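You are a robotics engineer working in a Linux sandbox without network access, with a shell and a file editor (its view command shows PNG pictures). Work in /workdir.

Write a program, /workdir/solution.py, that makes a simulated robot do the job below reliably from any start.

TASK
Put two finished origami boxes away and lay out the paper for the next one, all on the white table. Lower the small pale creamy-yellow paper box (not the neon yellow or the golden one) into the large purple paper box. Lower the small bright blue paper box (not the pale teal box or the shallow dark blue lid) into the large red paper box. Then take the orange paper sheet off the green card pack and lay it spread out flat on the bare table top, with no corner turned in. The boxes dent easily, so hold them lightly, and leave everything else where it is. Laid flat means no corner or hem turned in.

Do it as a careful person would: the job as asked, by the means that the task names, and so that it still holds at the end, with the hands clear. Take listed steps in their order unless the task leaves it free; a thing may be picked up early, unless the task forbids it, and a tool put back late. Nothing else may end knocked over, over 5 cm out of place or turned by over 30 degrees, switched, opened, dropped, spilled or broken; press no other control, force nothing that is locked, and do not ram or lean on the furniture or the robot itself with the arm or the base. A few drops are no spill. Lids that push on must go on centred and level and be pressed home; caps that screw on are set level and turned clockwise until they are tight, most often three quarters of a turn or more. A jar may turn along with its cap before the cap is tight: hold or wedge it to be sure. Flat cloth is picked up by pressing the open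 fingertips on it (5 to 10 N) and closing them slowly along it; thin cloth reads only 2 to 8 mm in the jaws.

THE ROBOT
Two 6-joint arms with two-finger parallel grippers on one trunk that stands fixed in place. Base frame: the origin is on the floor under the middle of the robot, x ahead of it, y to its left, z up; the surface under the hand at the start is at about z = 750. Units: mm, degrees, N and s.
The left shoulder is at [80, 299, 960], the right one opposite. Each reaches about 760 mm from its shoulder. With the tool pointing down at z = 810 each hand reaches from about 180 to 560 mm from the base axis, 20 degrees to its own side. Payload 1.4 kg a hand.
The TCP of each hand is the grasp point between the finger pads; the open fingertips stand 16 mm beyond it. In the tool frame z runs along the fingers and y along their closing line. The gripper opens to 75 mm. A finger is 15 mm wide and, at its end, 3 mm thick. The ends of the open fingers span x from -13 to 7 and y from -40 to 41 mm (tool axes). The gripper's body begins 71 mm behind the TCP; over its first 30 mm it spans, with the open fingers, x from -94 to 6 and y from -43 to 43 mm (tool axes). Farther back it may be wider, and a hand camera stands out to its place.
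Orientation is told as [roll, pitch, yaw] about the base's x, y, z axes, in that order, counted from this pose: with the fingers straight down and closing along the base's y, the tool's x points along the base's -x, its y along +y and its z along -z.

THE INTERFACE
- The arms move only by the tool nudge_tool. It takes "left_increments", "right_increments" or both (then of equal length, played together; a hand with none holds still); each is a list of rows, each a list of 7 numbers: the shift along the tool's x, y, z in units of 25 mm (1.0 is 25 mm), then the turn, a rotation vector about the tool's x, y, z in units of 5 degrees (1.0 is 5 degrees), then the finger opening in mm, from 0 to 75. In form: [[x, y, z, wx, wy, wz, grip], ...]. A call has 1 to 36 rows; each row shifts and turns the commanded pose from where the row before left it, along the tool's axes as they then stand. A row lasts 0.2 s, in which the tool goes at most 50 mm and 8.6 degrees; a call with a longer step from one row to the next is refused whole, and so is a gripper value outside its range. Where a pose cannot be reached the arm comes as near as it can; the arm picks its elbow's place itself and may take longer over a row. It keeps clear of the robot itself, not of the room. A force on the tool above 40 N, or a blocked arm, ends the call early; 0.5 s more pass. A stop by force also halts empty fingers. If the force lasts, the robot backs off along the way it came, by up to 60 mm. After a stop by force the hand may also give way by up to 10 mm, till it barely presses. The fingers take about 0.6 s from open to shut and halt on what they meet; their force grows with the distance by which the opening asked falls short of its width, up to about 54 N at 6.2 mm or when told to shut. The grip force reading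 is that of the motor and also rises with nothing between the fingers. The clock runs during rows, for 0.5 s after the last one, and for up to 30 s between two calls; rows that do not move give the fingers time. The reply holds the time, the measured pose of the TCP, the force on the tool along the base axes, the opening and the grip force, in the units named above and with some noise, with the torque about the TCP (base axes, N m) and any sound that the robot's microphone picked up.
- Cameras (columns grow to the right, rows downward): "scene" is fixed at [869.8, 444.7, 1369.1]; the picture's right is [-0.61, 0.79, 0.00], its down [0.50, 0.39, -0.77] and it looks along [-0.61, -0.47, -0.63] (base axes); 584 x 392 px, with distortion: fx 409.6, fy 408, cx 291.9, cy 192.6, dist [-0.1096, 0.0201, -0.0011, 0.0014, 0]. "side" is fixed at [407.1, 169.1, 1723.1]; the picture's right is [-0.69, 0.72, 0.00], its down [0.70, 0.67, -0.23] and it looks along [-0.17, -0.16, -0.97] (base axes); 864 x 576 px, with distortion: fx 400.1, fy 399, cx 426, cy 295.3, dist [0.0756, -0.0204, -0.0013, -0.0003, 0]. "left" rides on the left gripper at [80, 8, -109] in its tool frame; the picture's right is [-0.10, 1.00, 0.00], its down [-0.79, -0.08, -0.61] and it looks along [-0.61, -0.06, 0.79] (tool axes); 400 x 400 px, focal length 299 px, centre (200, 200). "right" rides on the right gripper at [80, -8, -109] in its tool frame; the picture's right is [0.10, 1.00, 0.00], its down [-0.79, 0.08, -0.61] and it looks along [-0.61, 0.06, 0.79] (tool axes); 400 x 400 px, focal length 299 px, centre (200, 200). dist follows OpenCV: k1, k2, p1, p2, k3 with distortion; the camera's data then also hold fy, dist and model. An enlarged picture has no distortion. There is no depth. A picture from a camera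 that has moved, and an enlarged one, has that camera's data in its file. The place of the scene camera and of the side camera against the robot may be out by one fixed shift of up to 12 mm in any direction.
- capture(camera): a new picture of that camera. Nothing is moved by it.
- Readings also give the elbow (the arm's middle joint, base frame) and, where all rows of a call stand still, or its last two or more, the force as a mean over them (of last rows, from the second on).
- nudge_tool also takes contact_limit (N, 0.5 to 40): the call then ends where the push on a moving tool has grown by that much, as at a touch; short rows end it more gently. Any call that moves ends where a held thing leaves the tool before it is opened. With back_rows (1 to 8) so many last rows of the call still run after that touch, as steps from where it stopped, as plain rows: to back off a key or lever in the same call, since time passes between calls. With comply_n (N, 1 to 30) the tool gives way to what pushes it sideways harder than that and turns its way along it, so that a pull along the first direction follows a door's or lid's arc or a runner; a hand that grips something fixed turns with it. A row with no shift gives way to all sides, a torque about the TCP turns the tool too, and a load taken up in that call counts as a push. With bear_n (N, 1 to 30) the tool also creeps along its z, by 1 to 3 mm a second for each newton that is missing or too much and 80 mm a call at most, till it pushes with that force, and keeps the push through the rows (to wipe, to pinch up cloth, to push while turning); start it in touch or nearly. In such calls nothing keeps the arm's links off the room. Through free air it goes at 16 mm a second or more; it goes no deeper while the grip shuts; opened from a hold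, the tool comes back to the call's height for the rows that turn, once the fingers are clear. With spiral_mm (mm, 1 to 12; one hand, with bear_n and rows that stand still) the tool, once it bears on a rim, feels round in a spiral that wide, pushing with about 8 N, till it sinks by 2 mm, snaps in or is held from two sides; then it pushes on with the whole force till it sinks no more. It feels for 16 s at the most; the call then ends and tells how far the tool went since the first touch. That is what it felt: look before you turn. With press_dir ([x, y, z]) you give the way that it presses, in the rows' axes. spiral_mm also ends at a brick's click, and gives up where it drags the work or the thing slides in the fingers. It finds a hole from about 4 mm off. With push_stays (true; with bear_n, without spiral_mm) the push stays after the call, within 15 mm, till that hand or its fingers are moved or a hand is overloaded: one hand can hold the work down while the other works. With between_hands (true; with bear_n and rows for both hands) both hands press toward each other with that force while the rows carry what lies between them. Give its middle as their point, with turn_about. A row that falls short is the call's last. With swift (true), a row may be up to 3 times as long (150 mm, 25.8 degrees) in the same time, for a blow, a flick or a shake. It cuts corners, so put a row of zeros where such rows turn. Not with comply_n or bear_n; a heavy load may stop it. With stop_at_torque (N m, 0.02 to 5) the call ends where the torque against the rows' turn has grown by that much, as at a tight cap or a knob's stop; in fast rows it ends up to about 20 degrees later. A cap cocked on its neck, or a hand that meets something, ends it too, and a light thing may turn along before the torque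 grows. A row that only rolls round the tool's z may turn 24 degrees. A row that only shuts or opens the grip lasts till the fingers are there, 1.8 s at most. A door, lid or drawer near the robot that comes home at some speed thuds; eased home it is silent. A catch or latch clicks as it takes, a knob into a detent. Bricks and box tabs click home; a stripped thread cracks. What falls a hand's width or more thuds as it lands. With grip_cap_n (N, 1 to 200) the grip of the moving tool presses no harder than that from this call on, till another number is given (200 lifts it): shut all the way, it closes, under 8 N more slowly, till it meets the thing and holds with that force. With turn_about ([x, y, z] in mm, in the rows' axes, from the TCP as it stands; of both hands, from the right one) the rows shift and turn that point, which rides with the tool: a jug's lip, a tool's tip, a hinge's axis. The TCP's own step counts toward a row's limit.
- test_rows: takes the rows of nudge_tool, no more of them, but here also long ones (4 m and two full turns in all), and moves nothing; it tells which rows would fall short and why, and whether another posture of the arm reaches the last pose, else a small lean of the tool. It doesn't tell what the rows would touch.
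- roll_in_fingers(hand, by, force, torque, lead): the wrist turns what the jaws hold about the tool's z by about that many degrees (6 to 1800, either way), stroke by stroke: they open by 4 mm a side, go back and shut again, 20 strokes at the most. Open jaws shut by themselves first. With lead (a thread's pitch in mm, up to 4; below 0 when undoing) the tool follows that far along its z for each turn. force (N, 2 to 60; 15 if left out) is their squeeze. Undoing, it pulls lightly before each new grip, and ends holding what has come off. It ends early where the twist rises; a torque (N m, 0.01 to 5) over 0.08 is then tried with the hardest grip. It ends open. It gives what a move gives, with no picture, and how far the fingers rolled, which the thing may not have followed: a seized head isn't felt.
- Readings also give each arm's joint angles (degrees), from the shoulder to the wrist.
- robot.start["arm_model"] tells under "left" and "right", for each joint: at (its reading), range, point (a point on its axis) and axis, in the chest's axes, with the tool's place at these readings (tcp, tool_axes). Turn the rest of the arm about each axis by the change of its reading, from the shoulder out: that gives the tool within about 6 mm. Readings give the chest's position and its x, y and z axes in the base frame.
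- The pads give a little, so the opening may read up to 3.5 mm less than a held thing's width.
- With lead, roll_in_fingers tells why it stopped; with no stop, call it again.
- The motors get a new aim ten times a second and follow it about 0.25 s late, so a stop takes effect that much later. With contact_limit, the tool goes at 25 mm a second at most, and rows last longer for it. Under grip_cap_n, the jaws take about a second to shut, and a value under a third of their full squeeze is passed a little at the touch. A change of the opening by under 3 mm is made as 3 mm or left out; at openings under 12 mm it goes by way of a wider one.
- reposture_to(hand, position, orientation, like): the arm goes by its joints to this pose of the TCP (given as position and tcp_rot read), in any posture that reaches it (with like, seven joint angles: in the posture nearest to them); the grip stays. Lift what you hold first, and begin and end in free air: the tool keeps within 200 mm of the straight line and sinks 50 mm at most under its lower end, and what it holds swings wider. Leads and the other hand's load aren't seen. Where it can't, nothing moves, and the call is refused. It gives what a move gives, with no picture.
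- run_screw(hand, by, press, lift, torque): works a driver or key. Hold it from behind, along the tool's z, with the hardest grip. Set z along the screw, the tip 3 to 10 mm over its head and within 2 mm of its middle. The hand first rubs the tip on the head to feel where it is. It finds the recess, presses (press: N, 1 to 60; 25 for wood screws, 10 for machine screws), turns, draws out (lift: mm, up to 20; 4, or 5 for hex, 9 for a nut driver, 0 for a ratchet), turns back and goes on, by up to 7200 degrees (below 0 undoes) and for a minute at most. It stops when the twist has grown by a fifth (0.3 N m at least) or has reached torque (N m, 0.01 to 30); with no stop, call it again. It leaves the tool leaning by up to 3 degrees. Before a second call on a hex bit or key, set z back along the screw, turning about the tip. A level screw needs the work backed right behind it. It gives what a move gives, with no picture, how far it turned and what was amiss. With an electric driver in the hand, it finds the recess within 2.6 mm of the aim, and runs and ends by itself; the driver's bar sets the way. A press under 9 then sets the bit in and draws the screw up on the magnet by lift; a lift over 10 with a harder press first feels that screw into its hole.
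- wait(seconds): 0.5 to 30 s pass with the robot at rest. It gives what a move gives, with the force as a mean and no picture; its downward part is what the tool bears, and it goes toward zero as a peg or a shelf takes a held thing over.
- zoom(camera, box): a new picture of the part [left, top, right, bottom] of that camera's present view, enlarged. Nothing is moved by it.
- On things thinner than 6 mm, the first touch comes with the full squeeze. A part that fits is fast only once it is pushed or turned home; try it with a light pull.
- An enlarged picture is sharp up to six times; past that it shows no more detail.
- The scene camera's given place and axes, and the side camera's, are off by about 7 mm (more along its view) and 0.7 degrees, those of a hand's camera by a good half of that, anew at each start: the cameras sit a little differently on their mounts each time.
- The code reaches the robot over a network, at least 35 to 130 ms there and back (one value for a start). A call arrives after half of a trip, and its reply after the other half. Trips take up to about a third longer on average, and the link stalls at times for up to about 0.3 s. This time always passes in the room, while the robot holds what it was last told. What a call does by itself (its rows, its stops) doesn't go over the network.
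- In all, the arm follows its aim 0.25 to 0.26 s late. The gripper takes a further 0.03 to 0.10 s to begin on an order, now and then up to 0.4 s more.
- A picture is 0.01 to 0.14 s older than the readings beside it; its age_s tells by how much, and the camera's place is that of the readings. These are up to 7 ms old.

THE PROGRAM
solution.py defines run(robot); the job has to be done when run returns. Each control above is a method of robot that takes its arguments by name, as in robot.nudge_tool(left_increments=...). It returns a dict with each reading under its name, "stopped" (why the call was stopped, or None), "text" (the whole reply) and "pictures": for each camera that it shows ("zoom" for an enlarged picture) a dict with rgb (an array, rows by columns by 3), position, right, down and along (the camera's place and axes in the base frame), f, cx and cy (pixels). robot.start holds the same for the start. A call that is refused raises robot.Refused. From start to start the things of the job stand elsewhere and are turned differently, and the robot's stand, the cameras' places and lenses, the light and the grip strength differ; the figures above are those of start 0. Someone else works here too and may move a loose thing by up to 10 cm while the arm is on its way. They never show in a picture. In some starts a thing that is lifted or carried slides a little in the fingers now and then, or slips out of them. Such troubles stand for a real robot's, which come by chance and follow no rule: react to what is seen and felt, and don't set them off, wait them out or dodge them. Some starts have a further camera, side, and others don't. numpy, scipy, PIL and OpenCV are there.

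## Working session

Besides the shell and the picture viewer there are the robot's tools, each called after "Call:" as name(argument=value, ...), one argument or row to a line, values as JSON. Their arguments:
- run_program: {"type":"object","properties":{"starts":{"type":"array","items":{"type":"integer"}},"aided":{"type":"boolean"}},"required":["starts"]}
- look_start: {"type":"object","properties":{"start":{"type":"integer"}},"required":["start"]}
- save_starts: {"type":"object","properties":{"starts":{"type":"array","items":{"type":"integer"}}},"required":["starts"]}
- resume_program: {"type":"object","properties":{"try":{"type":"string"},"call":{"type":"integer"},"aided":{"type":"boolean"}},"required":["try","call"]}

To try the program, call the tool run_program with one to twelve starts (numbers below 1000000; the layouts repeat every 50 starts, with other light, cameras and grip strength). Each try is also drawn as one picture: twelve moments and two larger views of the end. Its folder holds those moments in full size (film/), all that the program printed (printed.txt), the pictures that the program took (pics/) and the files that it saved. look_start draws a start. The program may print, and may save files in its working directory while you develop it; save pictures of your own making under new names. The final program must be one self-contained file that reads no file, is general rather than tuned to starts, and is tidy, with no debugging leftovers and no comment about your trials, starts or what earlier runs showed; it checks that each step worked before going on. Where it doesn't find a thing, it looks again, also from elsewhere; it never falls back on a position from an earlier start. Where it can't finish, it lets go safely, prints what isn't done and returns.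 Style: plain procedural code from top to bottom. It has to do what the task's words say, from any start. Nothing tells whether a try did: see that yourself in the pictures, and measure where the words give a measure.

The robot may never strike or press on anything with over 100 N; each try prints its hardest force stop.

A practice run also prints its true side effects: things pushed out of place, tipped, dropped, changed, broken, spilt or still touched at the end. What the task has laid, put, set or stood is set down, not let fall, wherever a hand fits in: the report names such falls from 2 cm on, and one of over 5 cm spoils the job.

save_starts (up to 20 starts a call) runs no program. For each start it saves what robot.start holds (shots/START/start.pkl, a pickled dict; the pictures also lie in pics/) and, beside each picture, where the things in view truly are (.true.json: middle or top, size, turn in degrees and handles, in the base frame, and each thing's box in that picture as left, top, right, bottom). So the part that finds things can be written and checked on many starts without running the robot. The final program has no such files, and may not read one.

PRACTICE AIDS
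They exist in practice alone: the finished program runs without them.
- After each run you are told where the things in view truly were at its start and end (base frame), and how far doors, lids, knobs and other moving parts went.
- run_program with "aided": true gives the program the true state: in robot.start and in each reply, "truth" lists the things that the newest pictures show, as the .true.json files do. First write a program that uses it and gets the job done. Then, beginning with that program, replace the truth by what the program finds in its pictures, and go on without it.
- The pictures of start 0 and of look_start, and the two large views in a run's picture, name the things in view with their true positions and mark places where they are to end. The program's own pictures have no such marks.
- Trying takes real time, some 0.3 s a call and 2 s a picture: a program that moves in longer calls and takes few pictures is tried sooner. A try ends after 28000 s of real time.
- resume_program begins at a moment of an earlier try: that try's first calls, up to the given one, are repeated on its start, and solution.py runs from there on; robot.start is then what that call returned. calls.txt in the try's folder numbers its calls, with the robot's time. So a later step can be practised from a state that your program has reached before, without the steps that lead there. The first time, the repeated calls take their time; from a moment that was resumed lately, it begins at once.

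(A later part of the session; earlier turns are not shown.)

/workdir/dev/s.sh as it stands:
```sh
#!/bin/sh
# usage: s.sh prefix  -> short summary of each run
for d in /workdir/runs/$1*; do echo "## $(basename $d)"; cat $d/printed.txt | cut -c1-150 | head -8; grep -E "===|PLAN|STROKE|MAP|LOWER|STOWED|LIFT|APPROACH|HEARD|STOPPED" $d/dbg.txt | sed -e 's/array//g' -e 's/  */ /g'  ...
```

Call:
run_program(
  starts=[4296,4219,4205,4192,4311,4035,4036,4045,4013,4003],
)

```text
start 4296: the program ran to its end; ended at 512 s after 260 calls; force stops 0; side effects: none; picture: runs/048_start4296/film.png
truly, at the start (base frame, mm): pale yellow paper box middle [554.0, -226.0, 788.0], turned -110.0 degrees; purple large paper box middle [566.0, 234.0, 768.0], turned -110.0 degrees; blue paper box middle [530.0, -200.0, 763.0], turned -109.0 degrees; red large paper box middle [356.0, -34.0, 768.0], turned 79.0 degrees; orange paper sheet middle [163.0, -276.0, 763.0], its own corners [[155.0, -170.0, 763.0], [57.0, -283.0, 763.0], [170.0, -382.0, 763.0], [268.0, -268.0, 763.0]], 100% lying open; white craft table top [311.0, -311.0, 750.0], turned -135.0 degrees; pale green paper sheet middle [367.0, -367.0, 751.0], its own corners [[372.0, -261.0, 752.0], [262.0, -363.0, 754.0], [363.0, -473.0, 750.0], [473.0, -372.0, 750.0]], 100% lying open; sealed card pack middle [163.0, -276.0, 756.0], turned -135.0 degrees; pale teal paper box middle [511.0, -423.0, 788.0], turned -93.0 degrees; neon yellow paper box middle [571.0, -271.0, 763.0], turned -107.0 degrees; hot pink paper box middle [536.0, -381.0, 763.0], turned -152.0 degrees; green paper box middle [478.0, -453.0, 763.0], turned -166.0 degrees; golden yellow paper box middle [405.0, -521.0, 763.0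], turned -180.0 degrees; coat button middle [594.0, -85.0, 752.0], turned -106.0 degrees; coat button middle [619.0, -25.0, 752.0], turned -69.0 degrees; coat button middle [651.0, -141.0, 752.0], turned -48.0 degrees
truly, at the end (base frame, mm): pale yellow paper box middle [564.0, 240.0, 764.0], turned -18.0 degrees; purple large paper box middle [566.0, 234.0, 768.0], turned -110.0 degrees; blue paper box middle [356.0, -35.0, 764.0], turned -99.0 degrees; red large paper box middle [354.0, -32.0, 768.0], turned 83.0 degrees; orange paper sheet middle [446.0, -175.0, 750.0], its own corners [[427.0, -71.0, 750.0], [341.0, -194.0, 750.0], [464.0, -280.0, 750.0], [550.0, -157.0, 750.0]], 100% lying open; white craft table top [311.0, -311.0, 750.0], turned -135.0 degrees; pale green paper sheet middle [367.0, -367.0, 751.0], its own corners [[372.0, -261.0, 752.0], [262.0, -363.0, 754.0], [363.0, -473.0, 750.0], [473.0, -372.0, 750.0]], 100% lying open; golden yellow paper box middle [405.0, -521.0, 763.0], turned -180.0 degrees; sealed card pack middle [163.0, -276.0, 756.0], turned -135.0 degrees; bone folder middle [159.0, -590.0, 753.0], turned -51.0 degrees; green paper box middle [478.0, -453.0, 763.0], turned -166.0 degrees; pale teal paper box middle [511.0, -423.0, 788.0], turned -93.0 degrees; hot pink paper box middle [536.0, -381.0, 763.0], turned -152.0 degrees; rubber stamp middle [247.0, -742.0, 789.0], turned -125.0 degrees; white paper lid middle [530.0, -615.0, 759.0], turned -144.0 degrees; glue stick cap middle [346.0, -813.0, 830.0], turned -135.0 degrees
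The left hand: stopped in row 2 (left hand): the held thing left the tool; the commanded pose is now the measured one

start 4219: the program ran to its end; ended at 328 s after 207 calls; force stops 0; side effects: none; picture: runs/048_start4219/film.png
truly, at the start (base frame, mm): pale yellow paper box middle [589.0, -332.0, 788.0], turned -110.0 degrees; purple large paper box middle [626.0, 15.0, 768.0], turned 21.0 degrees; blue paper box middle [565.0, -306.0, 763.0], turned -109.0 degrees; red large paper box middle [452.0, -32.0, 768.0], turned -177.0 degrees; orange paper sheet middle [198.0, -382.0, 763.0], its own corners [[191.0, -276.0, 763.0], [92.0, -389.0, 763.0], [205.0, -488.0, 763.0], [304.0, -374.0, 763.0]], 100% lying open; white craft table top [347.0, -417.0, 750.0], turned -135.0 degrees; sealed card pack middle [198.0, -382.0, 756.0], turned -135.0 degrees; pale green paper sheet middle [403.0, -473.0, 751.0], its own corners [[407.0, -367.0, 752.0], [297.0, -469.0, 754.0], [398.0, -579.0, 750.0], [509.0, -478.0, 750.0]], 100% lying open; pale teal paper box middle [546.0, -529.0, 788.0], turned -93.0 degrees; neon yellow paper box middle [606.0, -377.0, 763.0], turned -107.0 degrees; hot pink paper box middle [571.0, -487.0, 763.0], turned -152.0 degrees; green paper box middle [514.0, -559.0, 763.0], turned -166.0 degrees; golden yellow paper box middle [441.0, -627.0, 763.0], turned -180.0 degrees
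truly, at the end (base frame, mm): pale yellow paper box middle [619.0, 22.0, 764.0], turned -66.0 degrees; purple large paper box middle [616.0, 18.0, 768.0], turned 26.0 degrees; blue paper box middle [449.0, -40.0, 764.0], turned -88.0 degrees; red large paper box middle [447.0, -33.0, 768.0], turned -179.0 degrees; orange paper sheet middle [380.0, -220.0, 750.0], its own corners [[348.0, -119.0, 750.0], [278.0, -252.0, 750.0], [411.0, -321.0, 750.0], [481.0, -188.0, 750.0]], 100% lying open; white craft table top [347.0, -417.0, 750.0], turned -135.0 degrees; sealed card pack middle [198.0, -382.0, 756.0], turned -135.0 degrees; pale green paper sheet middle [403.0, -473.0, 751.0], its own corners [[407.0, -367.0, 752.0], [297.0, -469.0, 754.0], [398.0, -579.0, 750.0], [509.0, -478.0, 750.0]], 100% lying open; bone folder middle [195.0, -696.0, 753.0], turned -51.0 degrees; golden yellow paper box middle [441.0, -627.0, 763.0], turned -180.0 degrees; pale teal paper box middle [546.0, -529.0, 788.0], turned -93.0 degrees; green paper box middle [514.0, -559.0, 763.0], turned -166.0 degrees; hot pink paper box middle [571.0, -487.0, 763.0], turned -152.0 degrees

start 4205: the program ran to its end; ended at 345 s after 201 calls; force stops 1, the hardest at 40 N; side effects: none; picture: runs/048_start4205/film.png
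truly, at the start (base frame, mm): pale yellow paper box middle [624.0, -297.0, 788.0], turned -110.0 degrees; purple large paper box middle [660.0, 17.0, 768.0], turned -11.0 degrees; blue paper box middle [600.0, -271.0, 763.0], turned -109.0 degrees; red large paper box middle [455.0, -37.0, 768.0], turned -178.0 degrees; orange paper sheet middle [233.0, -346.0, 763.0], its own corners [[226.0, -241.0, 763.0], [128.0, -354.0, 763.0], [241.0, -452.0, 763.0], [339.0, -339.0, 763.0]], 100% lying open; white craft table top [382.0, -382.0, 750.0], turned -135.0 degrees; sealed card pack middle [233.0, -346.0, 756.0], turned -135.0 degrees; pale green paper sheet middle [438.0, -438.0, 751.0], its own corners [[443.0, -332.0, 752.0], [332.0, -434.0, 754.0], [434.0, -544.0, 750.0], [544.0, -443.0, 750.0]], 100% lying open; pale teal paper box middle [582.0, -494.0, 788.0], turned -93.0 degrees; neon yellow paper box middle [642.0, -342.0, 763.0], turned -107.0 degrees
truly, at the end (base frame, mm): pale yellow paper box middle [656.0, 13.0, 764.0], turned -11.0 degrees; purple large paper box middle [660.0, 17.0, 768.0], turned -11.0 degrees; blue paper box middle [452.0, -40.0, 764.0], turned -87.0 degrees; red large paper box middle [453.0, -42.0, 768.0], turned -175.0 degrees; orange paper sheet middle [510.0, -229.0, 750.0], its own corners [[512.0, -123.0, 750.0], [404.0, -227.0, 750.0], [508.0, -335.0, 750.0], [616.0, -231.0, 750.0]], 100% lying open; white craft table top [382.0, -382.0, 750.0], turned -135.0 degrees; sealed card pack middle [234.0, -346.0, 756.0], turned -135.0 degrees; pale green paper sheet middle [438.0, -438.0, 751.0], its own corners [[443.0, -332.0, 752.0], [332.0, -434.0, 754.0], [434.0, -544.0, 750.0], [544.0, -443.0, 750.0]], 100%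 lying open; bone folder middle [230.0, -661.0, 753.0], turned -51.0 degrees; golden yellow paper box middle [476.0, -592.0, 763.0], turned -180.0 degrees; green paper box middle [549.0, -524.0, 763.0], turned -166.0 degrees; pale teal paper box middle [582.0, -494.0, 788.0], turned -93.0 degrees
The left hand: stopped in row 7 (left hand): the held thing left the tool; the commanded pose is now the measured one
The right hand: stopped in row 10 (right hand): the force on the tool passed its limit at 40 N (the readings are from after the stop); the commanded pose is now the measured one

start 4192: the program ran to its end; ended at 346 s after 198 calls; force stops 0; side effects: none; picture: runs/048_start4192/film.png
truly, at the start (base frame, mm): pale yellow paper box middle [589.0, -262.0, 788.0], turned -110.0 degrees; purple large paper box middle [655.0, 140.0, 768.0], turned 25.0 degrees; blue paper box middle [565.0, -235.0, 763.0], turned -109.0 degrees; red large paper box middle [421.0, -30.0, 768.0], turned 81.0 degrees; orange paper sheet middle [198.0, -311.0, 763.0], its own corners [[191.0, -205.0, 763.0], [92.0, -319.0, 763.0], [205.0, -417.0, 763.0], [304.0, -304.0, 763.0]], 100% lying open; white craft table top [347.0, -346.0, 750.0], turned -135.0 degrees; sealed card pack middle [198.0, -311.0, 756.0], turned -135.0 degrees; pale green paper sheet middle [403.0, -403.0, 751.0], its own corners [[407.0, -297.0, 752.0], [297.0, -398.0, 754.0], [398.0, -509.0, 750.0], [509.0, -407.0, 750.0]], 100% lying open; pale teal paper box middle [546.0, -458.0, 788.0], turned -93.0 degrees; green paper box middle [514.0, -488.0, 763.0], turned -166.0 degrees; golden yellow paper box middle [441.0, -557.0, 763.0], turned -180.0 degrees; hot pink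 paper box middle [571.0, -416.0, 763.0], turned -152.0 degrees; neon yellow paper box middle [606.0, -306.0, 763.0], turned -107.0 degrees; bone folder middle [195.0, -626.0, 753.0], turned -51.0 degrees
truly, at the end (base frame, mm): pale yellow paper box middle [647.0, 145.0, 764.0], turned 22.0 degrees; purple large paper box middle [646.0, 145.0, 768.0], turned 20.0 degrees; blue paper box middle [417.0, -35.0, 764.0], turned -100.0 degrees; red large paper box middle [414.0, -31.0, 768.0], turned 80.0 degrees; orange paper sheet middle [275.0, -523.0, 750.0], its own corners [[270.0, -417.0, 750.0], [169.0, -528.0, 750.0], [280.0, -629.0, 750.0], [380.0, -518.0, 750.0]], 100% lying open; white craft table top [347.0, -346.0, 750.0], turned -135.0 degrees; sealed card pack middle [198.0, -311.0, 756.0], turned -135.0 degrees; pale green paper sheet middle [403.0, -403.0, 751.0], its own corners [[407.0, -297.0, 752.0], [297.0, -398.0, 754.0], [398.0, -509.0, 750.0], [509.0, -407.0, 750.0]], 100% lying open; bone folder middle [195.0, -626.0, 753.0], turned -51.0 degrees; golden yellow paper box middle [441.0, -557.0, 763.0], turned -180.0 degrees; green paper box middle [514.0, -488.0, 763.0], turned -166.0 degrees; pale teal paper box middle [546.0, -458.0, 788.0], turned -93.0 degrees; rubber stamp middle [283.0, -778.0, 789.0], turned -125.0 degrees; hot pink paper box middle [571.0, -416.0, 763.0], turned -152.0 degrees
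truly, parts that move: ink pad lid turns from 0 (shut) to 180 (open) degrees: 180 at the start, 180 to 180 on the way, 180 at the end

start 4311: the program ran to its end; ended at 358 s after 177 calls; force stops 0; side effects: none; picture: runs/048_start4311/film.png
truly, at the start (base frame, mm): pale yellow paper box middle [554.0, -297.0, 788.0], turned -110.0 degrees; purple large paper box middle [395.0, -115.0, 768.0], turned 154.0 degrees; blue paper box middle [530.0, -271.0, 763.0], turned -109.0 degrees; red large paper box middle [218.0, -150.0, 768.0], turned -41.0 degrees; orange paper sheet middle [163.0, -346.0, 763.0], its own corners [[155.0, -241.0, 763.0], [57.0, -354.0, 763.0], [170.0, -452.0, 763.0], [269.0, -339.0, 763.0]], 100% lying open; white craft table top [311.0, -382.0, 750.0], turned -135.0 degrees; sealed card pack middle [163.0, -346.0, 756.0], turned -135.0 degrees; pale green paper sheet middle [367.0, -438.0, 751.0], its own corners [[372.0, -332.0, 752.0], [262.0, -434.0, 754.0], [363.0, -544.0, 750.0], [473.0, -443.0, 750.0]], 100% lying open; pale teal paper box middle [511.0, -494.0, 788.0], turned -93.0 degrees; green paper box middle [478.0, -524.0, 763.0], turned -166.0 degrees; hot pink paper box middle [536.0, -452.0, 763.0], turned -152.0 degrees; neon yellow paper box middle [571.0, -342.0, 763.0], turned -107.0 degrees; golden yellow paper box middle [405.0, -592.0, 763.0], turned -180.0 degrees; coat button middle [594.0, -155.0, 752.0], turned -106.0 degrees; coat button middle [619.0, -95.0, 752.0], turned -69.0 degrees; bone folder middle [159.0, -661.0, 753.0], turned -51.0 degrees
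truly, at the end (base frame, mm): pale yellow paper box middle [389.0, -120.0, 764.0], turned -26.0 degrees; purple large paper box middle [397.0, -117.0, 768.0], turned 155.0 degrees; blue paper box middle [216.0, -151.0, 764.0], turned -42.0 degrees; red large paper box middle [218.0, -150.0, 768.0], turned -41.0 degrees; orange paper sheet middle [218.0, -540.0, 750.0], its own corners [[213.0, -434.0, 750.0], [112.0, -545.0, 750.0], [223.0, -646.0, 750.0], [324.0, -535.0, 750.0]], 100% lying open; white craft table top [311.0, -382.0, 750.0], turned -135.0 degrees; sealed card pack middle [163.0, -347.0, 756.0], turned -135.0 degrees; pale green paper sheet middle [367.0, -438.0, 751.0], its own corners [[372.0, -332.0, 752.0], [262.0, -434.0, 754.0], [363.0, -544.0, 750.0], [473.0, -443.0, 750.0]], 100% lying open; golden yellow paper box middle [405.0, -592.0, 763.0], turned -180.0 degrees; bone folder middle [159.0, -661.0, 753.0], turned -51.0 degrees; pale teal paper box middle [511.0, -494.0, 788.0], turned -93.0 degrees; green paper box middle [478.0, -524.0, 763.0], turned -166.0 degrees; hot pink paper box middle [536.0, -452.0, 763.0], turned -152.0 degrees; neon yellow paper box middle [569.0, -342.0, 763.0], turned -107.0 degrees

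start 4035: the program ran to its end; ended at 318 s after 178 calls; force stops 0; side effects: none; picture: runs/048_start4035/film.png
truly, at the start (base frame, mm): pale yellow paper box middle [624.0, -226.0, 788.0], turned -110.0 degrees; purple large paper box middle [468.0, 110.0, 768.0], turned 101.0 degrees; blue paper box middle [600.0, -200.0, 763.0], turned -109.0 degrees; red large paper box middle [469.0, -64.0, 768.0], turned -136.0 degrees; orange paper sheet middle [233.0, -276.0, 763.0], its own corners [[226.0, -170.0, 763.0], [128.0, -283.0, 763.0], [241.0, -382.0, 763.0], [339.0, -268.0, 763.0]], 100% lying open; white craft table top [382.0, -311.0, 750.0], turned -135.0 degrees; sealed card pack middle [233.0, -276.0, 756.0], turned -135.0 degrees; pale green paper sheet middle [438.0, -367.0, 751.0], its own corners [[443.0, -261.0, 752.0], [332.0, -363.0, 754.0], [434.0, -473.0, 750.0], [544.0, -372.0, 750.0]], 100% lying open; pale teal paper box middle [582.0, -423.0, 788.0], turned -93.0 degrees; neon yellow paper box middle [642.0, -271.0, 763.0], turned -107.0 degrees; green paper box middle [549.0, -453.0, 763.0], turned -166.0 degrees; hot pink paper box middle [606.0, -381.0, 763.0], turned -152.0 degrees; golden yellow paper box middle [476.0, -521.0, 763.0], turned -180.0 degrees; bone folder middle [230.0, -590.0, 753.0], turned -51.0 degrees; coat button middle [665.0, -85.0, 752.0], turned -106.0 degrees
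truly, at the end (base frame, mm): pale yellow paper box middle [462.0, 105.0, 764.0], turned -77.0 degrees; purple large paper box middle [466.0, 103.0, 768.0], turned 105.0 degrees; blue paper box middle [464.0, -68.0, 764.0], turned -48.0 degrees; red large paper box middle [470.0, -68.0, 768.0], turned -134.0 degrees; orange paper sheet middle [283.0, -484.0, 750.0], its own corners [[265.0, -379.0, 750.0], [178.0, -502.0, 750.0], [301.0, -588.0, 750.0], [387.0, -466.0, 750.0]], 100% lying open; white craft table top [382.0, -311.0, 750.0], turned -135.0 degrees; bone folder middle [230.0, -590.0, 753.0], turned -51.0 degrees; sealed card pack middle [233.0, -276.0, 756.0], turned -135.0 degrees; pale green paper sheet middle [438.0, -367.0, 751.0], its own corners [[443.0, -261.0, 752.0], [332.0, -363.0, 754.0], [434.0, -473.0, 750.0], [544.0, -372.0, 750.0]], 100% lying open; golden yellow paper box middle [476.0, -521.0, 763.0], turned -180.0 degrees; rubber stamp middle [318.0, -742.0, 789.0], turned -125.0 degrees; green paper box middle [549.0, -453.0, 763.0], turned -166.0 degrees; pale teal paper box middle [582.0, -423.0, 788.0], turned -93.0 degrees
truly, parts that move: ink pad lid turns from 0 (shut) to 180 (open) degrees: 180 at the start, 180 to 180 on the way, 180 at the end

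start 4036: the program ran to its end; ended at 270 s after 162 calls; force stops 0; side effects: none; picture: runs/048_start4036/film.png
truly, at the start (base frame, mm): pale yellow paper box middle [624.0, -226.0, 788.0], turned -110.0 degrees; purple large paper box middle [463.0, -153.0, 768.0], turned -146.0 degrees; blue paper box middle [600.0, -200.0, 763.0], turned -109.0 degrees; red large paper box middle [346.0, -39.0, 768.0], turned -44.0 degrees; orange paper sheet middle [233.0, -276.0, 763.0], its own corners [[226.0, -170.0, 763.0], [128.0, -283.0, 763.0], [241.0, -382.0, 763.0], [339.0, -268.0, 763.0]], 100% lying open; white craft table top [382.0, -311.0, 750.0], turned -135.0 degrees; sealed card pack middle [233.0, -276.0, 756.0], turned -135.0 degrees; pale green paper sheet middle [438.0, -367.0, 751.0], its own corners [[443.0, -261.0, 752.0], [332.0, -363.0, 754.0], [434.0, -473.0, 750.0], [544.0, -372.0, 750.0]], 100% lying open; bone folder middle [230.0, -590.0, 753.0], turned -51.0 degrees; golden yellow paper box middle [476.0, -521.0, 763.0], turned -180.0 degrees; green paper box middle [549.0, -453.0, 763.0], turned -166.0 degrees; pale teal paper box middle [582.0, -423.0, 788.0], turned -93.0 degrees; hot pink paper box middle [606.0, -381.0, 763.0], turned -152.0 degrees; neon yellow paper box middle [642.0, -271.0, 763.0], turned -107.0 degrees
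truly, at the end (base frame, mm): pale yellow paper box middle [462.0, -153.0, 764.0], turned -54.0 degrees; purple large paper box middle [463.0, -155.0, 768.0], turned -145.0 degrees; blue paper box middle [343.0, -40.0, 764.0], turned -45.0 degrees; red large paper box middle [347.0, -41.0, 768.0], turned -43.0 degrees; orange paper sheet middle [288.0, -470.0, 750.0], its own corners [[281.0, -364.0, 750.0], [183.0, -478.0, 750.0], [296.0, -576.0, 750.0], [394.0, -462.0, 750.0]], 100% lying open; white craft table top [382.0, -311.0, 750.0], turned -135.0 degrees; bone folder middle [230.0, -590.0, 753.0], turned -51.0 degrees; sealed card pack middle [233.0, -276.0, 756.0], turned -135.0 degrees; pale green paper sheet middle [438.0, -367.0, 751.0], its own corners [[443.0, -261.0, 752.0], [332.0, -363.0, 754.0], [434.0, -473.0, 750.0], [544.0, -372.0, 750.0]], 100% lying open; golden yellow paper box middle [476.0, -521.0, 763.0], turned -180.0 degrees; rubber stamp middle [318.0, -742.0, 789.0], turned -125.0 degrees; green paper box middle [549.0, -453.0, 763.0], turned -166.0 degrees; pale teal paper box middle [582.0, -423.0, 788.0], turned -93.0 degrees
truly, parts that move: ink pad lid turns from 0 (shut) to 180 (open) degrees: 180 at the start, 180 to 180 on the way, 180 at the end

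start 4045: the program ran to its end; ended at 258 s after 168 calls; force stops 0; side effects: none; picture: runs/048_start4045/film.png
truly, at the start (base frame, mm): pale yellow paper box middle [589.0, -262.0, 788.0], turned -110.0 degrees; purple large paper box middle [528.0, -54.0, 768.0], turned -157.0 degrees; blue paper box middle [565.0, -235.0, 763.0], turned -109.0 degrees; red large paper box middle [419.0, 34.0, 768.0], turned -27.0 degrees; orange paper sheet middle [198.0, -311.0, 763.0], its own corners [[191.0, -205.0, 763.0], [92.0, -319.0, 763.0], [205.0, -417.0, 763.0], [304.0, -304.0, 763.0]], 100% lying open; white craft table top [347.0, -346.0, 750.0], turned -135.0 degrees; sealed card pack middle [198.0, -311.0, 756.0], turned -135.0 degrees; pale green paper sheet middle [403.0, -403.0, 751.0], its own corners [[407.0, -297.0, 752.0], [297.0, -398.0, 754.0], [398.0, -509.0, 750.0], [509.0, -407.0, 750.0]], 100% lying open; pale teal paper box middle [546.0, -458.0, 788.0], turned -93.0 degrees; golden yellow paper box middle [441.0, -557.0, 763.0], turned -180.0 degrees; green paper box middle [514.0, -488.0, 763.0], turned -166.0 degrees; hot pink paper box middle [571.0, -416.0, 763.0], turned -152.0 degrees; bone folder middle [195.0, -626.0, 753.0], turned -51.0 degrees; neon yellow paper box middle [606.0, -306.0, 763.0], turned -107.0 degrees; coat button middle [629.0, -120.0, 752.0], turned -106.0 degrees
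truly, at the end (base frame, mm): pale yellow paper box middle [526.0, -52.0, 764.0], turned -65.0 degrees; purple large paper box middle [528.0, -54.0, 768.0], turned -157.0 degrees; blue paper box middle [420.0, 32.0, 764.0], turned -118.0 degrees; red large paper box middle [418.0, 34.0, 768.0], turned -27.0 degrees; orange paper sheet middle [378.0, -163.0, 750.0], its own corners [[360.0, -59.0, 750.0], [273.0, -181.0, 750.0], [395.0, -268.0, 750.0], [482.0, -146.0, 750.0]], 100% lying open; white craft table top [347.0, -346.0, 750.0], turned -135.0 degrees; sealed card pack middle [198.0, -311.0, 756.0], turned -135.0 degrees; pale green paper sheet middle [403.0, -403.0, 751.0], its own corners [[407.0, -297.0, 752.0], [297.0, -398.0, 754.0], [398.0, -509.0, 750.0], [509.0, -407.0, 750.0]], 100% lying open; bone folder middle [195.0, -626.0, 753.0], turned -51.0 degrees; golden yellow paper box middle [441.0, -557.0, 763.0], turned -180.0 degrees; pale teal paper box middle [546.0, -458.0, 788.0], turned -93.0 degrees; green paper box middle [514.0, -488.0, 763.0], turned -166.0 degrees; hot pink paper box middle [571.0, -416.0, 763.0], turned -152.0 degrees; rubber stamp middle [283.0, -778.0, 789.0], turned -125.0 degrees

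start 4013: the program ran to its end; ended at 276 s after 163 calls; force stops 0; side effects: none; picture: runs/048_start4013/film.png
truly, at the start (base frame, mm): pale yellow paper box middle [589.0, -262.0, 788.0], turned -110.0 degrees; purple large paper box middle [472.0, 44.0, 768.0], turned 179.0 degrees; blue paper box middle [565.0, -235.0, 763.0], turned -109.0 degrees; red large paper box middle [339.0, -196.0, 768.0], turned 67.0 degrees; orange paper sheet middle [198.0, -311.0, 763.0], its own corners [[191.0, -205.0, 763.0], [92.0, -319.0, 763.0], [205.0, -417.0, 763.0], [304.0, -304.0, 763.0]], 100% lying open; white craft table top [347.0, -346.0, 750.0], turned -135.0 degrees; sealed card pack middle [198.0, -311.0, 756.0], turned -135.0 degrees; pale green paper sheet middle [403.0, -403.0, 751.0], its own corners [[407.0, -297.0, 752.0], [297.0, -398.0, 754.0], [398.0, -509.0, 750.0], [509.0, -407.0, 750.0]], 100% lying open; pale teal paper box middle [546.0, -458.0, 788.0], turned -93.0 degrees; green paper box middle [514.0, -488.0, 763.0], turned -166.0 degrees; hot pink paper box middle [571.0, -416.0, 763.0], turned -152.0 degrees; neon yellow paper box middle [606.0, -306.0, 763.0], turned -107.0 degrees; golden yellow paper box middle [441.0, -557.0, 763.0], turned -180.0 degrees; coat button middle [629.0, -120.0, 752.0], turned -106.0 degrees; bone folder middle [195.0, -626.0, 753.0], turned -51.0 degrees; coat button middle [654.0, -60.0, 752.0], turned -69.0 degrees
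truly, at the end (base frame, mm): pale yellow paper box middle [470.0, 42.0, 764.0], turned -88.0 degrees; purple large paper box middle [470.0, 39.0, 768.0], turned -179.0 degrees; blue paper box middle [336.0, -204.0, 764.0], turned -114.0 degrees; red large paper box middle [337.0, -196.0, 768.0], turned 65.0 degrees; orange paper sheet middle [246.0, -510.0, 750.0], its own corners [[236.0, -404.0, 750.0], [140.0, -519.0, 750.0], [255.0, -615.0, 750.0], [351.0, -500.0, 750.0]], 100% lying open; white craft table top [347.0, -346.0, 750.0], turned -135.0 degrees; sealed card pack middle [198.0, -311.0, 756.0], turned -135.0 degrees; pale green paper sheet middle [403.0, -403.0, 751.0], its own corners [[407.0, -297.0, 752.0], [297.0, -398.0, 754.0], [398.0, -509.0, 750.0], [509.0, -407.0, 750.0]], 100% lying open; bone folder middle [195.0, -626.0, 753.0], turned -51.0 degrees; golden yellow paper box middle [441.0, -557.0, 763.0], turned -180.0 degrees; green paper box middle [514.0, -488.0, 763.0], turned -166.0 degrees; pale teal paper box middle [546.0, -458.0, 788.0], turned -93.0 degrees; hot pink paper box middle [571.0, -416.0, 763.0], turned -152.0 degrees; rubber stamp middle [283.0, -778.0, 789.0], turned -125.0 degrees
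truly, parts that move: ink pad lid turns from 0 (shut) to 180 (open) degrees: 180 at the start, 180 to 180 on the way, 180 at the end

start 4003: the program ran to its end; ended at 294 s after 174 calls; force stops 0; side effects: none; picture: runs/048_start4003/film.png
truly, at the start (base frame, mm): pale yellow paper box middle [589.0, -262.0, 788.0], turned -110.0 degrees; purple large paper box middle [479.0, -173.0, 768.0], turned -62.0 degrees; blue paper box middle [565.0, -235.0, 763.0], turned -109.0 degrees; red large paper box middle [351.0, 12.0, 768.0], turned 136.0 degrees; orange paper sheet middle [198.0, -311.0, 763.0], its own corners [[191.0, -205.0, 763.0], [92.0, -319.0, 763.0], [205.0, -417.0, 763.0], [304.0, -304.0, 763.0]], 100% lying open; white craft table top [347.0, -346.0, 750.0], turned -135.0 degrees; sealed card pack middle [198.0, -311.0, 756.0], turned -135.0 degrees; pale green paper sheet middle [403.0, -403.0, 751.0], its own corners [[407.0, -297.0, 752.0], [297.0, -398.0, 754.0], [398.0, -509.0, 750.0], [509.0, -407.0, 750.0]], 100% lying open; pale teal paper box middle [546.0, -458.0, 788.0], turned -93.0 degrees; green paper box middle [514.0, -488.0, 763.0], turned -166.0 degrees; golden yellow paper box middle [441.0, -557.0, 763.0], turned -180.0 degrees; hot pink paper box middle [571.0, -416.0, 763.0], turned -152.0 degrees; neon yellow paper box middle [606.0, -306.0, 763.0], turned -107.0 degrees; coat button middle [629.0, -120.0, 752.0], turned -106.0 degrees; bone folder middle [195.0, -626.0, 753.0], turned -51.0 degrees; coat button middle [654.0, -60.0, 752.0], turned -69.0 degrees
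truly, at the end (base frame, mm): pale yellow paper box middle [483.0, -173.0, 764.0], turned -62.0 degrees; purple large paper box middle [481.0, -177.0, 768.0], turned -61.0 degrees; blue paper box middle [353.0, 12.0, 764.0], turned -134.0 degrees; red large paper box middle [351.0, 13.0, 768.0], turned 136.0 degrees; orange paper sheet middle [294.0, -557.0, 750.0], its own corners [[339.0, -461.0, 750.0], [198.0, -511.0, 750.0], [248.0, -653.0, 750.0], [389.0, -603.0, 750.0]], 100% lying open; white craft table top [347.0, -346.0, 750.0], turned -135.0 degrees; sealed card pack middle [198.0, -311.0, 756.0], turned -135.0 degrees; pale green paper sheet middle [403.0, -403.0, 751.0], its own corners [[407.0, -297.0, 752.0], [297.0, -398.0, 754.0], [398.0, -509.0, 750.0], [509.0, -407.0, 750.0]], 100% lying open; bone folder middle [195.0, -626.0, 753.0], turned -51.0 degrees; golden yellow paper box middle [441.0, -557.0, 763.0], turned -180.0 degrees; pale teal paper box middle [546.0, -458.0, 788.0], turned -93.0 degrees; green paper box middle [514.0, -488.0, 763.0], turned -166.0 degrees; hot pink paper box middle [571.0, -416.0, 763.0], turned -152.0 degrees; rubber stamp middle [283.0, -778.0, 789.0], turned -125.0 degrees
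truly, parts that move: ink pad lid turns from 0 (shut) to 180 (open) degrees: 180 at the start, 180 to 180 on the way, 180 at the end
```

```bash
cd /workdir && ls runs | tail -15 && grep -n STOPPED runs/048_start4205/dbg.txt; sh dev/s.sh 048_start4205; cat dev/mk.sh; wc -l src/*
```

```text
047_start4161
047_start4196
047_start4211
047_start4246
047_start4261
048_start4003
048_start4013
048_start4035
048_start4036
048_start4045
048_start4192
048_start4205
048_start4219
048_start4296
048_start4311
56:[60|107.3]     move l [ 430.5 -195.   828.8] err [ -2.9   3.3 -30.4] [ 0.1  1.4 -0.2] STOPPED stopped in row 7 (left hand): the held thing left the tool; the commanded pose is now the measured one
## 048_start4205
The left hand: stopped in row 7 (left hand): the held thing left the tool; the commanded pose is now the measured one
The right hand: stopped in row 10 (right hand): the force on the tool passed its limit at 40 N (the readings are from after the stop); the commanded p
4|9 PLAN pale yellow right h -19 side -1 lean 32 cost 0.41 ('pale yellow', ([ 420., -180., 750.]));16|47 APPROACH True True;24|57 LIFT ok;32|67 LOWER True held;46|83 STOWED False False ;46|83 PLAN pale yellow left h -60 side 1 lean 44 cost 0.85 ('purple', ([671.2, 12.6, 754.9]));58|103 APPROACH True True;60|107 move l [ 430.5 -195. 828.8] err [ -2.9 3.3 -30.4] [ 0.1 1.4 -0.2] STOPPED stopped in row 7 (left hand):;63|111 LIFT ok;75|129 LOWER True held;91|153 STOWED True True ;91|153 === STOW pale yellow True;93|153 PLAN blue right h -19 side -1 lean 24 cost 0.25 ('red', ([465.8, -40.9, 750.2]));104|170 APPROACH True True;108|176 LIFT ok;116|185 LOWER True held;131|203 STOWED True True ;131|203 === STOW blue True;135|203 MAP room -75.0 best 46.5;135|203 STROKE ('right', -90, 0, ([ 242.2, -393.1, 762.5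]), ([ 345. , -315.3, 762.5]), 15, 102);138|215 STROKE ('right', -90, 0, ([ 226.6, -393.5, 762.5]), ([ 329.3, -315.7, 762.5]), 15, 100);153|240 MAP room -75.0 best 51.0;153|240 STROKE ('right', -90, 0, ([ 242.8, -392.9, 762.5]), ([ 345.6, -317.8, 762.5]), 15, 99);156|251 STROKE ('right', -90, 0, ([ 226.9, -393.1, 762.5]), ([ 329.7, -318.1, 762.5]), 15, 99);175|285 MAP room -57.0 best 51.0;175|285 STROKE ('right', 90, 0, ([ 358. , -205.3, 755.7]), ([ 525.5, -161.5, 755.7]), 20, 41);178|296 STROKE ('right', 90, 0, ([ 338.1, -207.1, 756.4]), ([ 505.6, -163.4, 756.4]), 20, 40);201|344 === INSPECT (np.True_, np.True_) ;201|344 === SHEET True;
#!/bin/sh
# usage: mk.sh [final | extra.py]
cd /workdir
if [ "$1" = final ]; then cat src/[a-z]_*.py > solution.py; else cat src/[a-z]_*.py dev/dbg.py $1 > solution.py; fi
python3 -m py_compile solution.py && rm -rf __pycache__
  130 src/a_head.py
  221 src/b_arm.py
  288 src/c_vis.py
  120 src/d_find.py
  143 src/e_plan.py
  252 src/f_box.py
  266 src/g_sheet.py
   24 src/z_run.py
 1444 total
```

```bash
cd /workdir && ls runs/048_start4205; cat runs/048_start4205/calls.txt | grep -n -i "force\|stop" | head; sed -n 130,210p runs/048_start4205/dbg.txt | cut -c1-220
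```

```text
calls.txt
dbg.txt
film
film.png
log.pkl
pics
printed.txt
solution.py
[135|203.4] MAP room -75.0 best 46.5
[135|203.4] STROKE ('right', -90, 0, array([ 242.2, -393.1,  762.5]), array([ 345. , -315.3,  762.5]), 15, 102)
[137|215.2]     move r [ 242.2 -333.1  832.5] err [1.1 0.5 2.5] [-0.5  0.  -0.1] 
[138|215.2]   follow #49 sheet [ 235.6 -341.8  762.5] yaw -40 up [ 0.1 -1.4] m 0.97 s 0.89 
[138|215.2] STROKE ('right', -90, 0, array([ 226.6, -393.5,  762.5]), array([ 329.3, -315.7,  762.5]), 15, 100)
[140|221.2]     move r [ 243.3 -332.6  860. ] err [0.8 0.2 0.7] [ 0.2  0.  -0. ] 
[143|225.3]     move r [ 226.6 -393.5  807.5] err [-0.9  1.2 -1.2] [ 0.2  0.4 -0.2] 
[144|227.1]     move r [ 226.6 -393.5  779.5] err [1.4 1.  1.3] [-0.3 -0.1  0.4] 
[147|234.9]     move r [ 228.7 -393.8  810. ] err [-3.   3.  -3.4] [0.6 0.4 0. ] 
[148|236.7]     move r [ 225.7 -390.8  860. ] err [0.5 0.3 1.1] [-0.   0.   0.1] 
[149|240.8]     move r [ 260. -440. 1040.] err [-0.5 -0.6  1.9] [ 0.6 -0.7  0. ] 
[151|240.8] find sheet [ 249.  -353.8  761.9] yaw 45 up [0. 0.] m 0.94 s 0.96 
[153|240.8] sight #53 scene sheet [ 256.2 -342.1  762.5] yaw 44 up [-0.7 -0.5] m 0.95 s 0.96  | pack [ 251.1 -340.3  750. ] yaw 45 up [-0.1 -0.1] m 0.72 s 0.20 
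[153|240.8] sight #53 side sheet [ 249.  -353.7  762.5] yaw 45 up [0.4 0.2] m 0.96 s 0.97  | pack [ 243.4 -352.5  750. ] yaw -45 up [0. 0.] m 0.68 s 0.19 
[153|240.8] MAP room -75.0 best 51.0
[153|240.8] STROKE ('right', -90, 0, array([ 242.8, -392.9,  762.5]), array([ 345.6, -317.8,  762.5]), 15, 99)
[155|251.2]     move r [ 242.8 -332.9  832.5] err [ 1.  -0.3  1.5] [-0.5 -0.1 -0.1] 
[156|251.2]   follow #54 sheet [ 240.4 -342.4  762.5] yaw -45 up [ 0.4 -1.5] m 0.97 s 0.90 
[156|251.2] STROKE ('right', -90, 0, array([ 226.9, -393.1,  762.5]), array([ 329.7, -318.1,  762.5]), 15, 99)
[158|255.9]     move r [ 243.7 -333.1  860. ] err [ 1.4 -0.1  0.2] [ 0.  -0.   0.1] 
[160|259.1]     move r [ 226.9 -393.1  807.5] err [ 3.3 -2.5  3.5] [-0.6 -0.3  0.1] 
[161|261.1]     move r [ 226.9 -393.1  779.5] err [ 0.6 -0.3 -0.8] [-0.   0.1  0.1] 
[165|270.9]     drag [ 258.9 -374.4  763.7] at [ 255.1 -373.7  764.4] [-0.5, 0.3, -89.7] [-4.0, -0.2, 5.3]
[166|273.5]     drag [ 291.1 -343.   764.4] at [ 291.9 -343.2  764.2] [-0.4, 0.4, -89.7] [-3.7, -0.6, 4.2]
[167|275.7]     drag [ 329.7 -318.1  764.2] at [ 329.5 -317.6  763.7] [-0.5, 0.6, -89.7] [-4.6, -0.5, 3.9]
[169|279.6]     move r [ 329.5 -317.6  810. ] err [ 0.9 -0.1  1.8] [-0.2 -0.1  0.3] 
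[170|281.2]     move r [ 330.4 -317.8  860. ] err [-0.8  0.9 -1.6] [ 0.1  0.1 -0.1] 
[171|285.3]     move r [ 260. -440. 1040.] err [ 2.5 -0.9  0.8] [ 0.1 -0.3 -0.2] 
[173|285.3] find sheet [ 349.  -278.2  760.2] yaw 42 up [0.5 0.1] m 0.96 s 0.98 
[175|285.3] sight #58 scene sheet [ 355.2 -268.8  755.7] yaw 43 up [3.2 4.7] m 0.96 s 0.98  | pack [ 252.9 -339.6  750. ] yaw -45 up [-0. -0.] m 0.72 s 0.47 
[175|285.3] sight #58 side sheet [ 348.7 -277.7  755.7] yaw 42 up [5.  1.6] m 0.98 s 0.99  | pack [ 243.5 -352.9  750. ] yaw -45 up [ 0. -0.] m 0.76 s 0.52 
[175|285.3] MAP room -57.0 best 51.0
[175|285.3] STROKE ('right', 90, 0, array([ 358. , -205.3,  755.7]), array([ 525.5, -161.5,  755.7]), 20, 41)
[177|296.7]     move r [ 358.  -265.3  825.7] err [ 0.1 -0.  -0.3] [ 0.2 -0.1 -0.4] 
[178|296.7]   follow #59 sheet [ 335.4 -270.8  756.4] yaw 43 up [7.1 3.4] m 0.99 s 0.85 
[178|296.7] STROKE ('right', 90, 0, array([ 338.1, -207.1,  756.4]), array([ 505.6, -163.4,  756.4]), 20, 40)
[180|302.6]     move r [ 358.  -265.3  860. ] err [ 0.8  0.  -0.1] [-0.1  0.3 -0.3] 
[183|306.5]     move r [ 338.1 -207.1  801.4] err [ 0.  -0.1 -0.3] [0. 0. 0.] 
[184|308.2]     move r [ 338.1 -207.1  773.4] err [-0.  -0.3  0.7] [0.1 0.  0.1] 
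[188|318.7]     drag [ 382.9 -202.7  748.7] at [ 376.3 -204.9  748.5] [0.9, 0.8, 90.0] [-3.6, -1.4, 5.0]
[189|322.1]     drag [ 416.  -172.3  748.5] at [ 419.4 -176.5  748.8] [0.6, 1.0, 90.1] [-4.0, -2.1, 4.4]
[190|325.5]     drag [ 455.3 -148.5  748.8] at [ 456.4 -148.8  748.9] [0.4, 1.0, 90.0] [-7.6, -4.7, 6.9]
[191|329.0]     drag [ 505.6 -163.4  748.9] at [ 506.1 -156.1  749. ] [-0.2, 0.8, 90.1] [-5.0, -1.5, 3.9]
[192|330.2]     drag [ 505.6 -163.4  749. ] at [ 508.4 -159.   748.8] [-0.4, 0.6, 90.4] [4.3, 4.3, 5.7]
[193|331.4]     drag [ 505.6 -163.4  748.8] at [ 509.3 -161.5  748.7] [-1.1, 0.3, 90.4] [4.7, 4.4, 5.4]
[195|336.7]     move r [ 509.3 -161.5  810. ] err [-0.4 -1.6  0.6] [-0.1 -0.3  0. ] 
[196|338.5]     move r [ 508.9 -163.1  860. ] err [1.6 0.4 3.4] [ 0.4 -0.2  0. ] 
[197|344.5]     move r [ 260. -440. 1040.] err [-1.2 -0.2 -2.1] [-0.4 -0.1 -0.4] 
[199|344.5] find sheet [ 521.3 -233.3  750.4] yaw 44 up [-0.1  0.1] m 0.96 s 0.98 
[201|344.5]   follow #63 sheet [ 528.7 -223.9  752.8] yaw 44 up [-0.8 -0.3] m 0.98 s 0.99 
[201|344.5]   follow #63 sheet [ 521.2 -233.7  753.2] yaw 44 up [-0.2 -0. ] m 0.99 s 0.99 
[201|344.5] === INSPECT (np.True_, np.True_) 
[201|344.5] === SHEET True
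```

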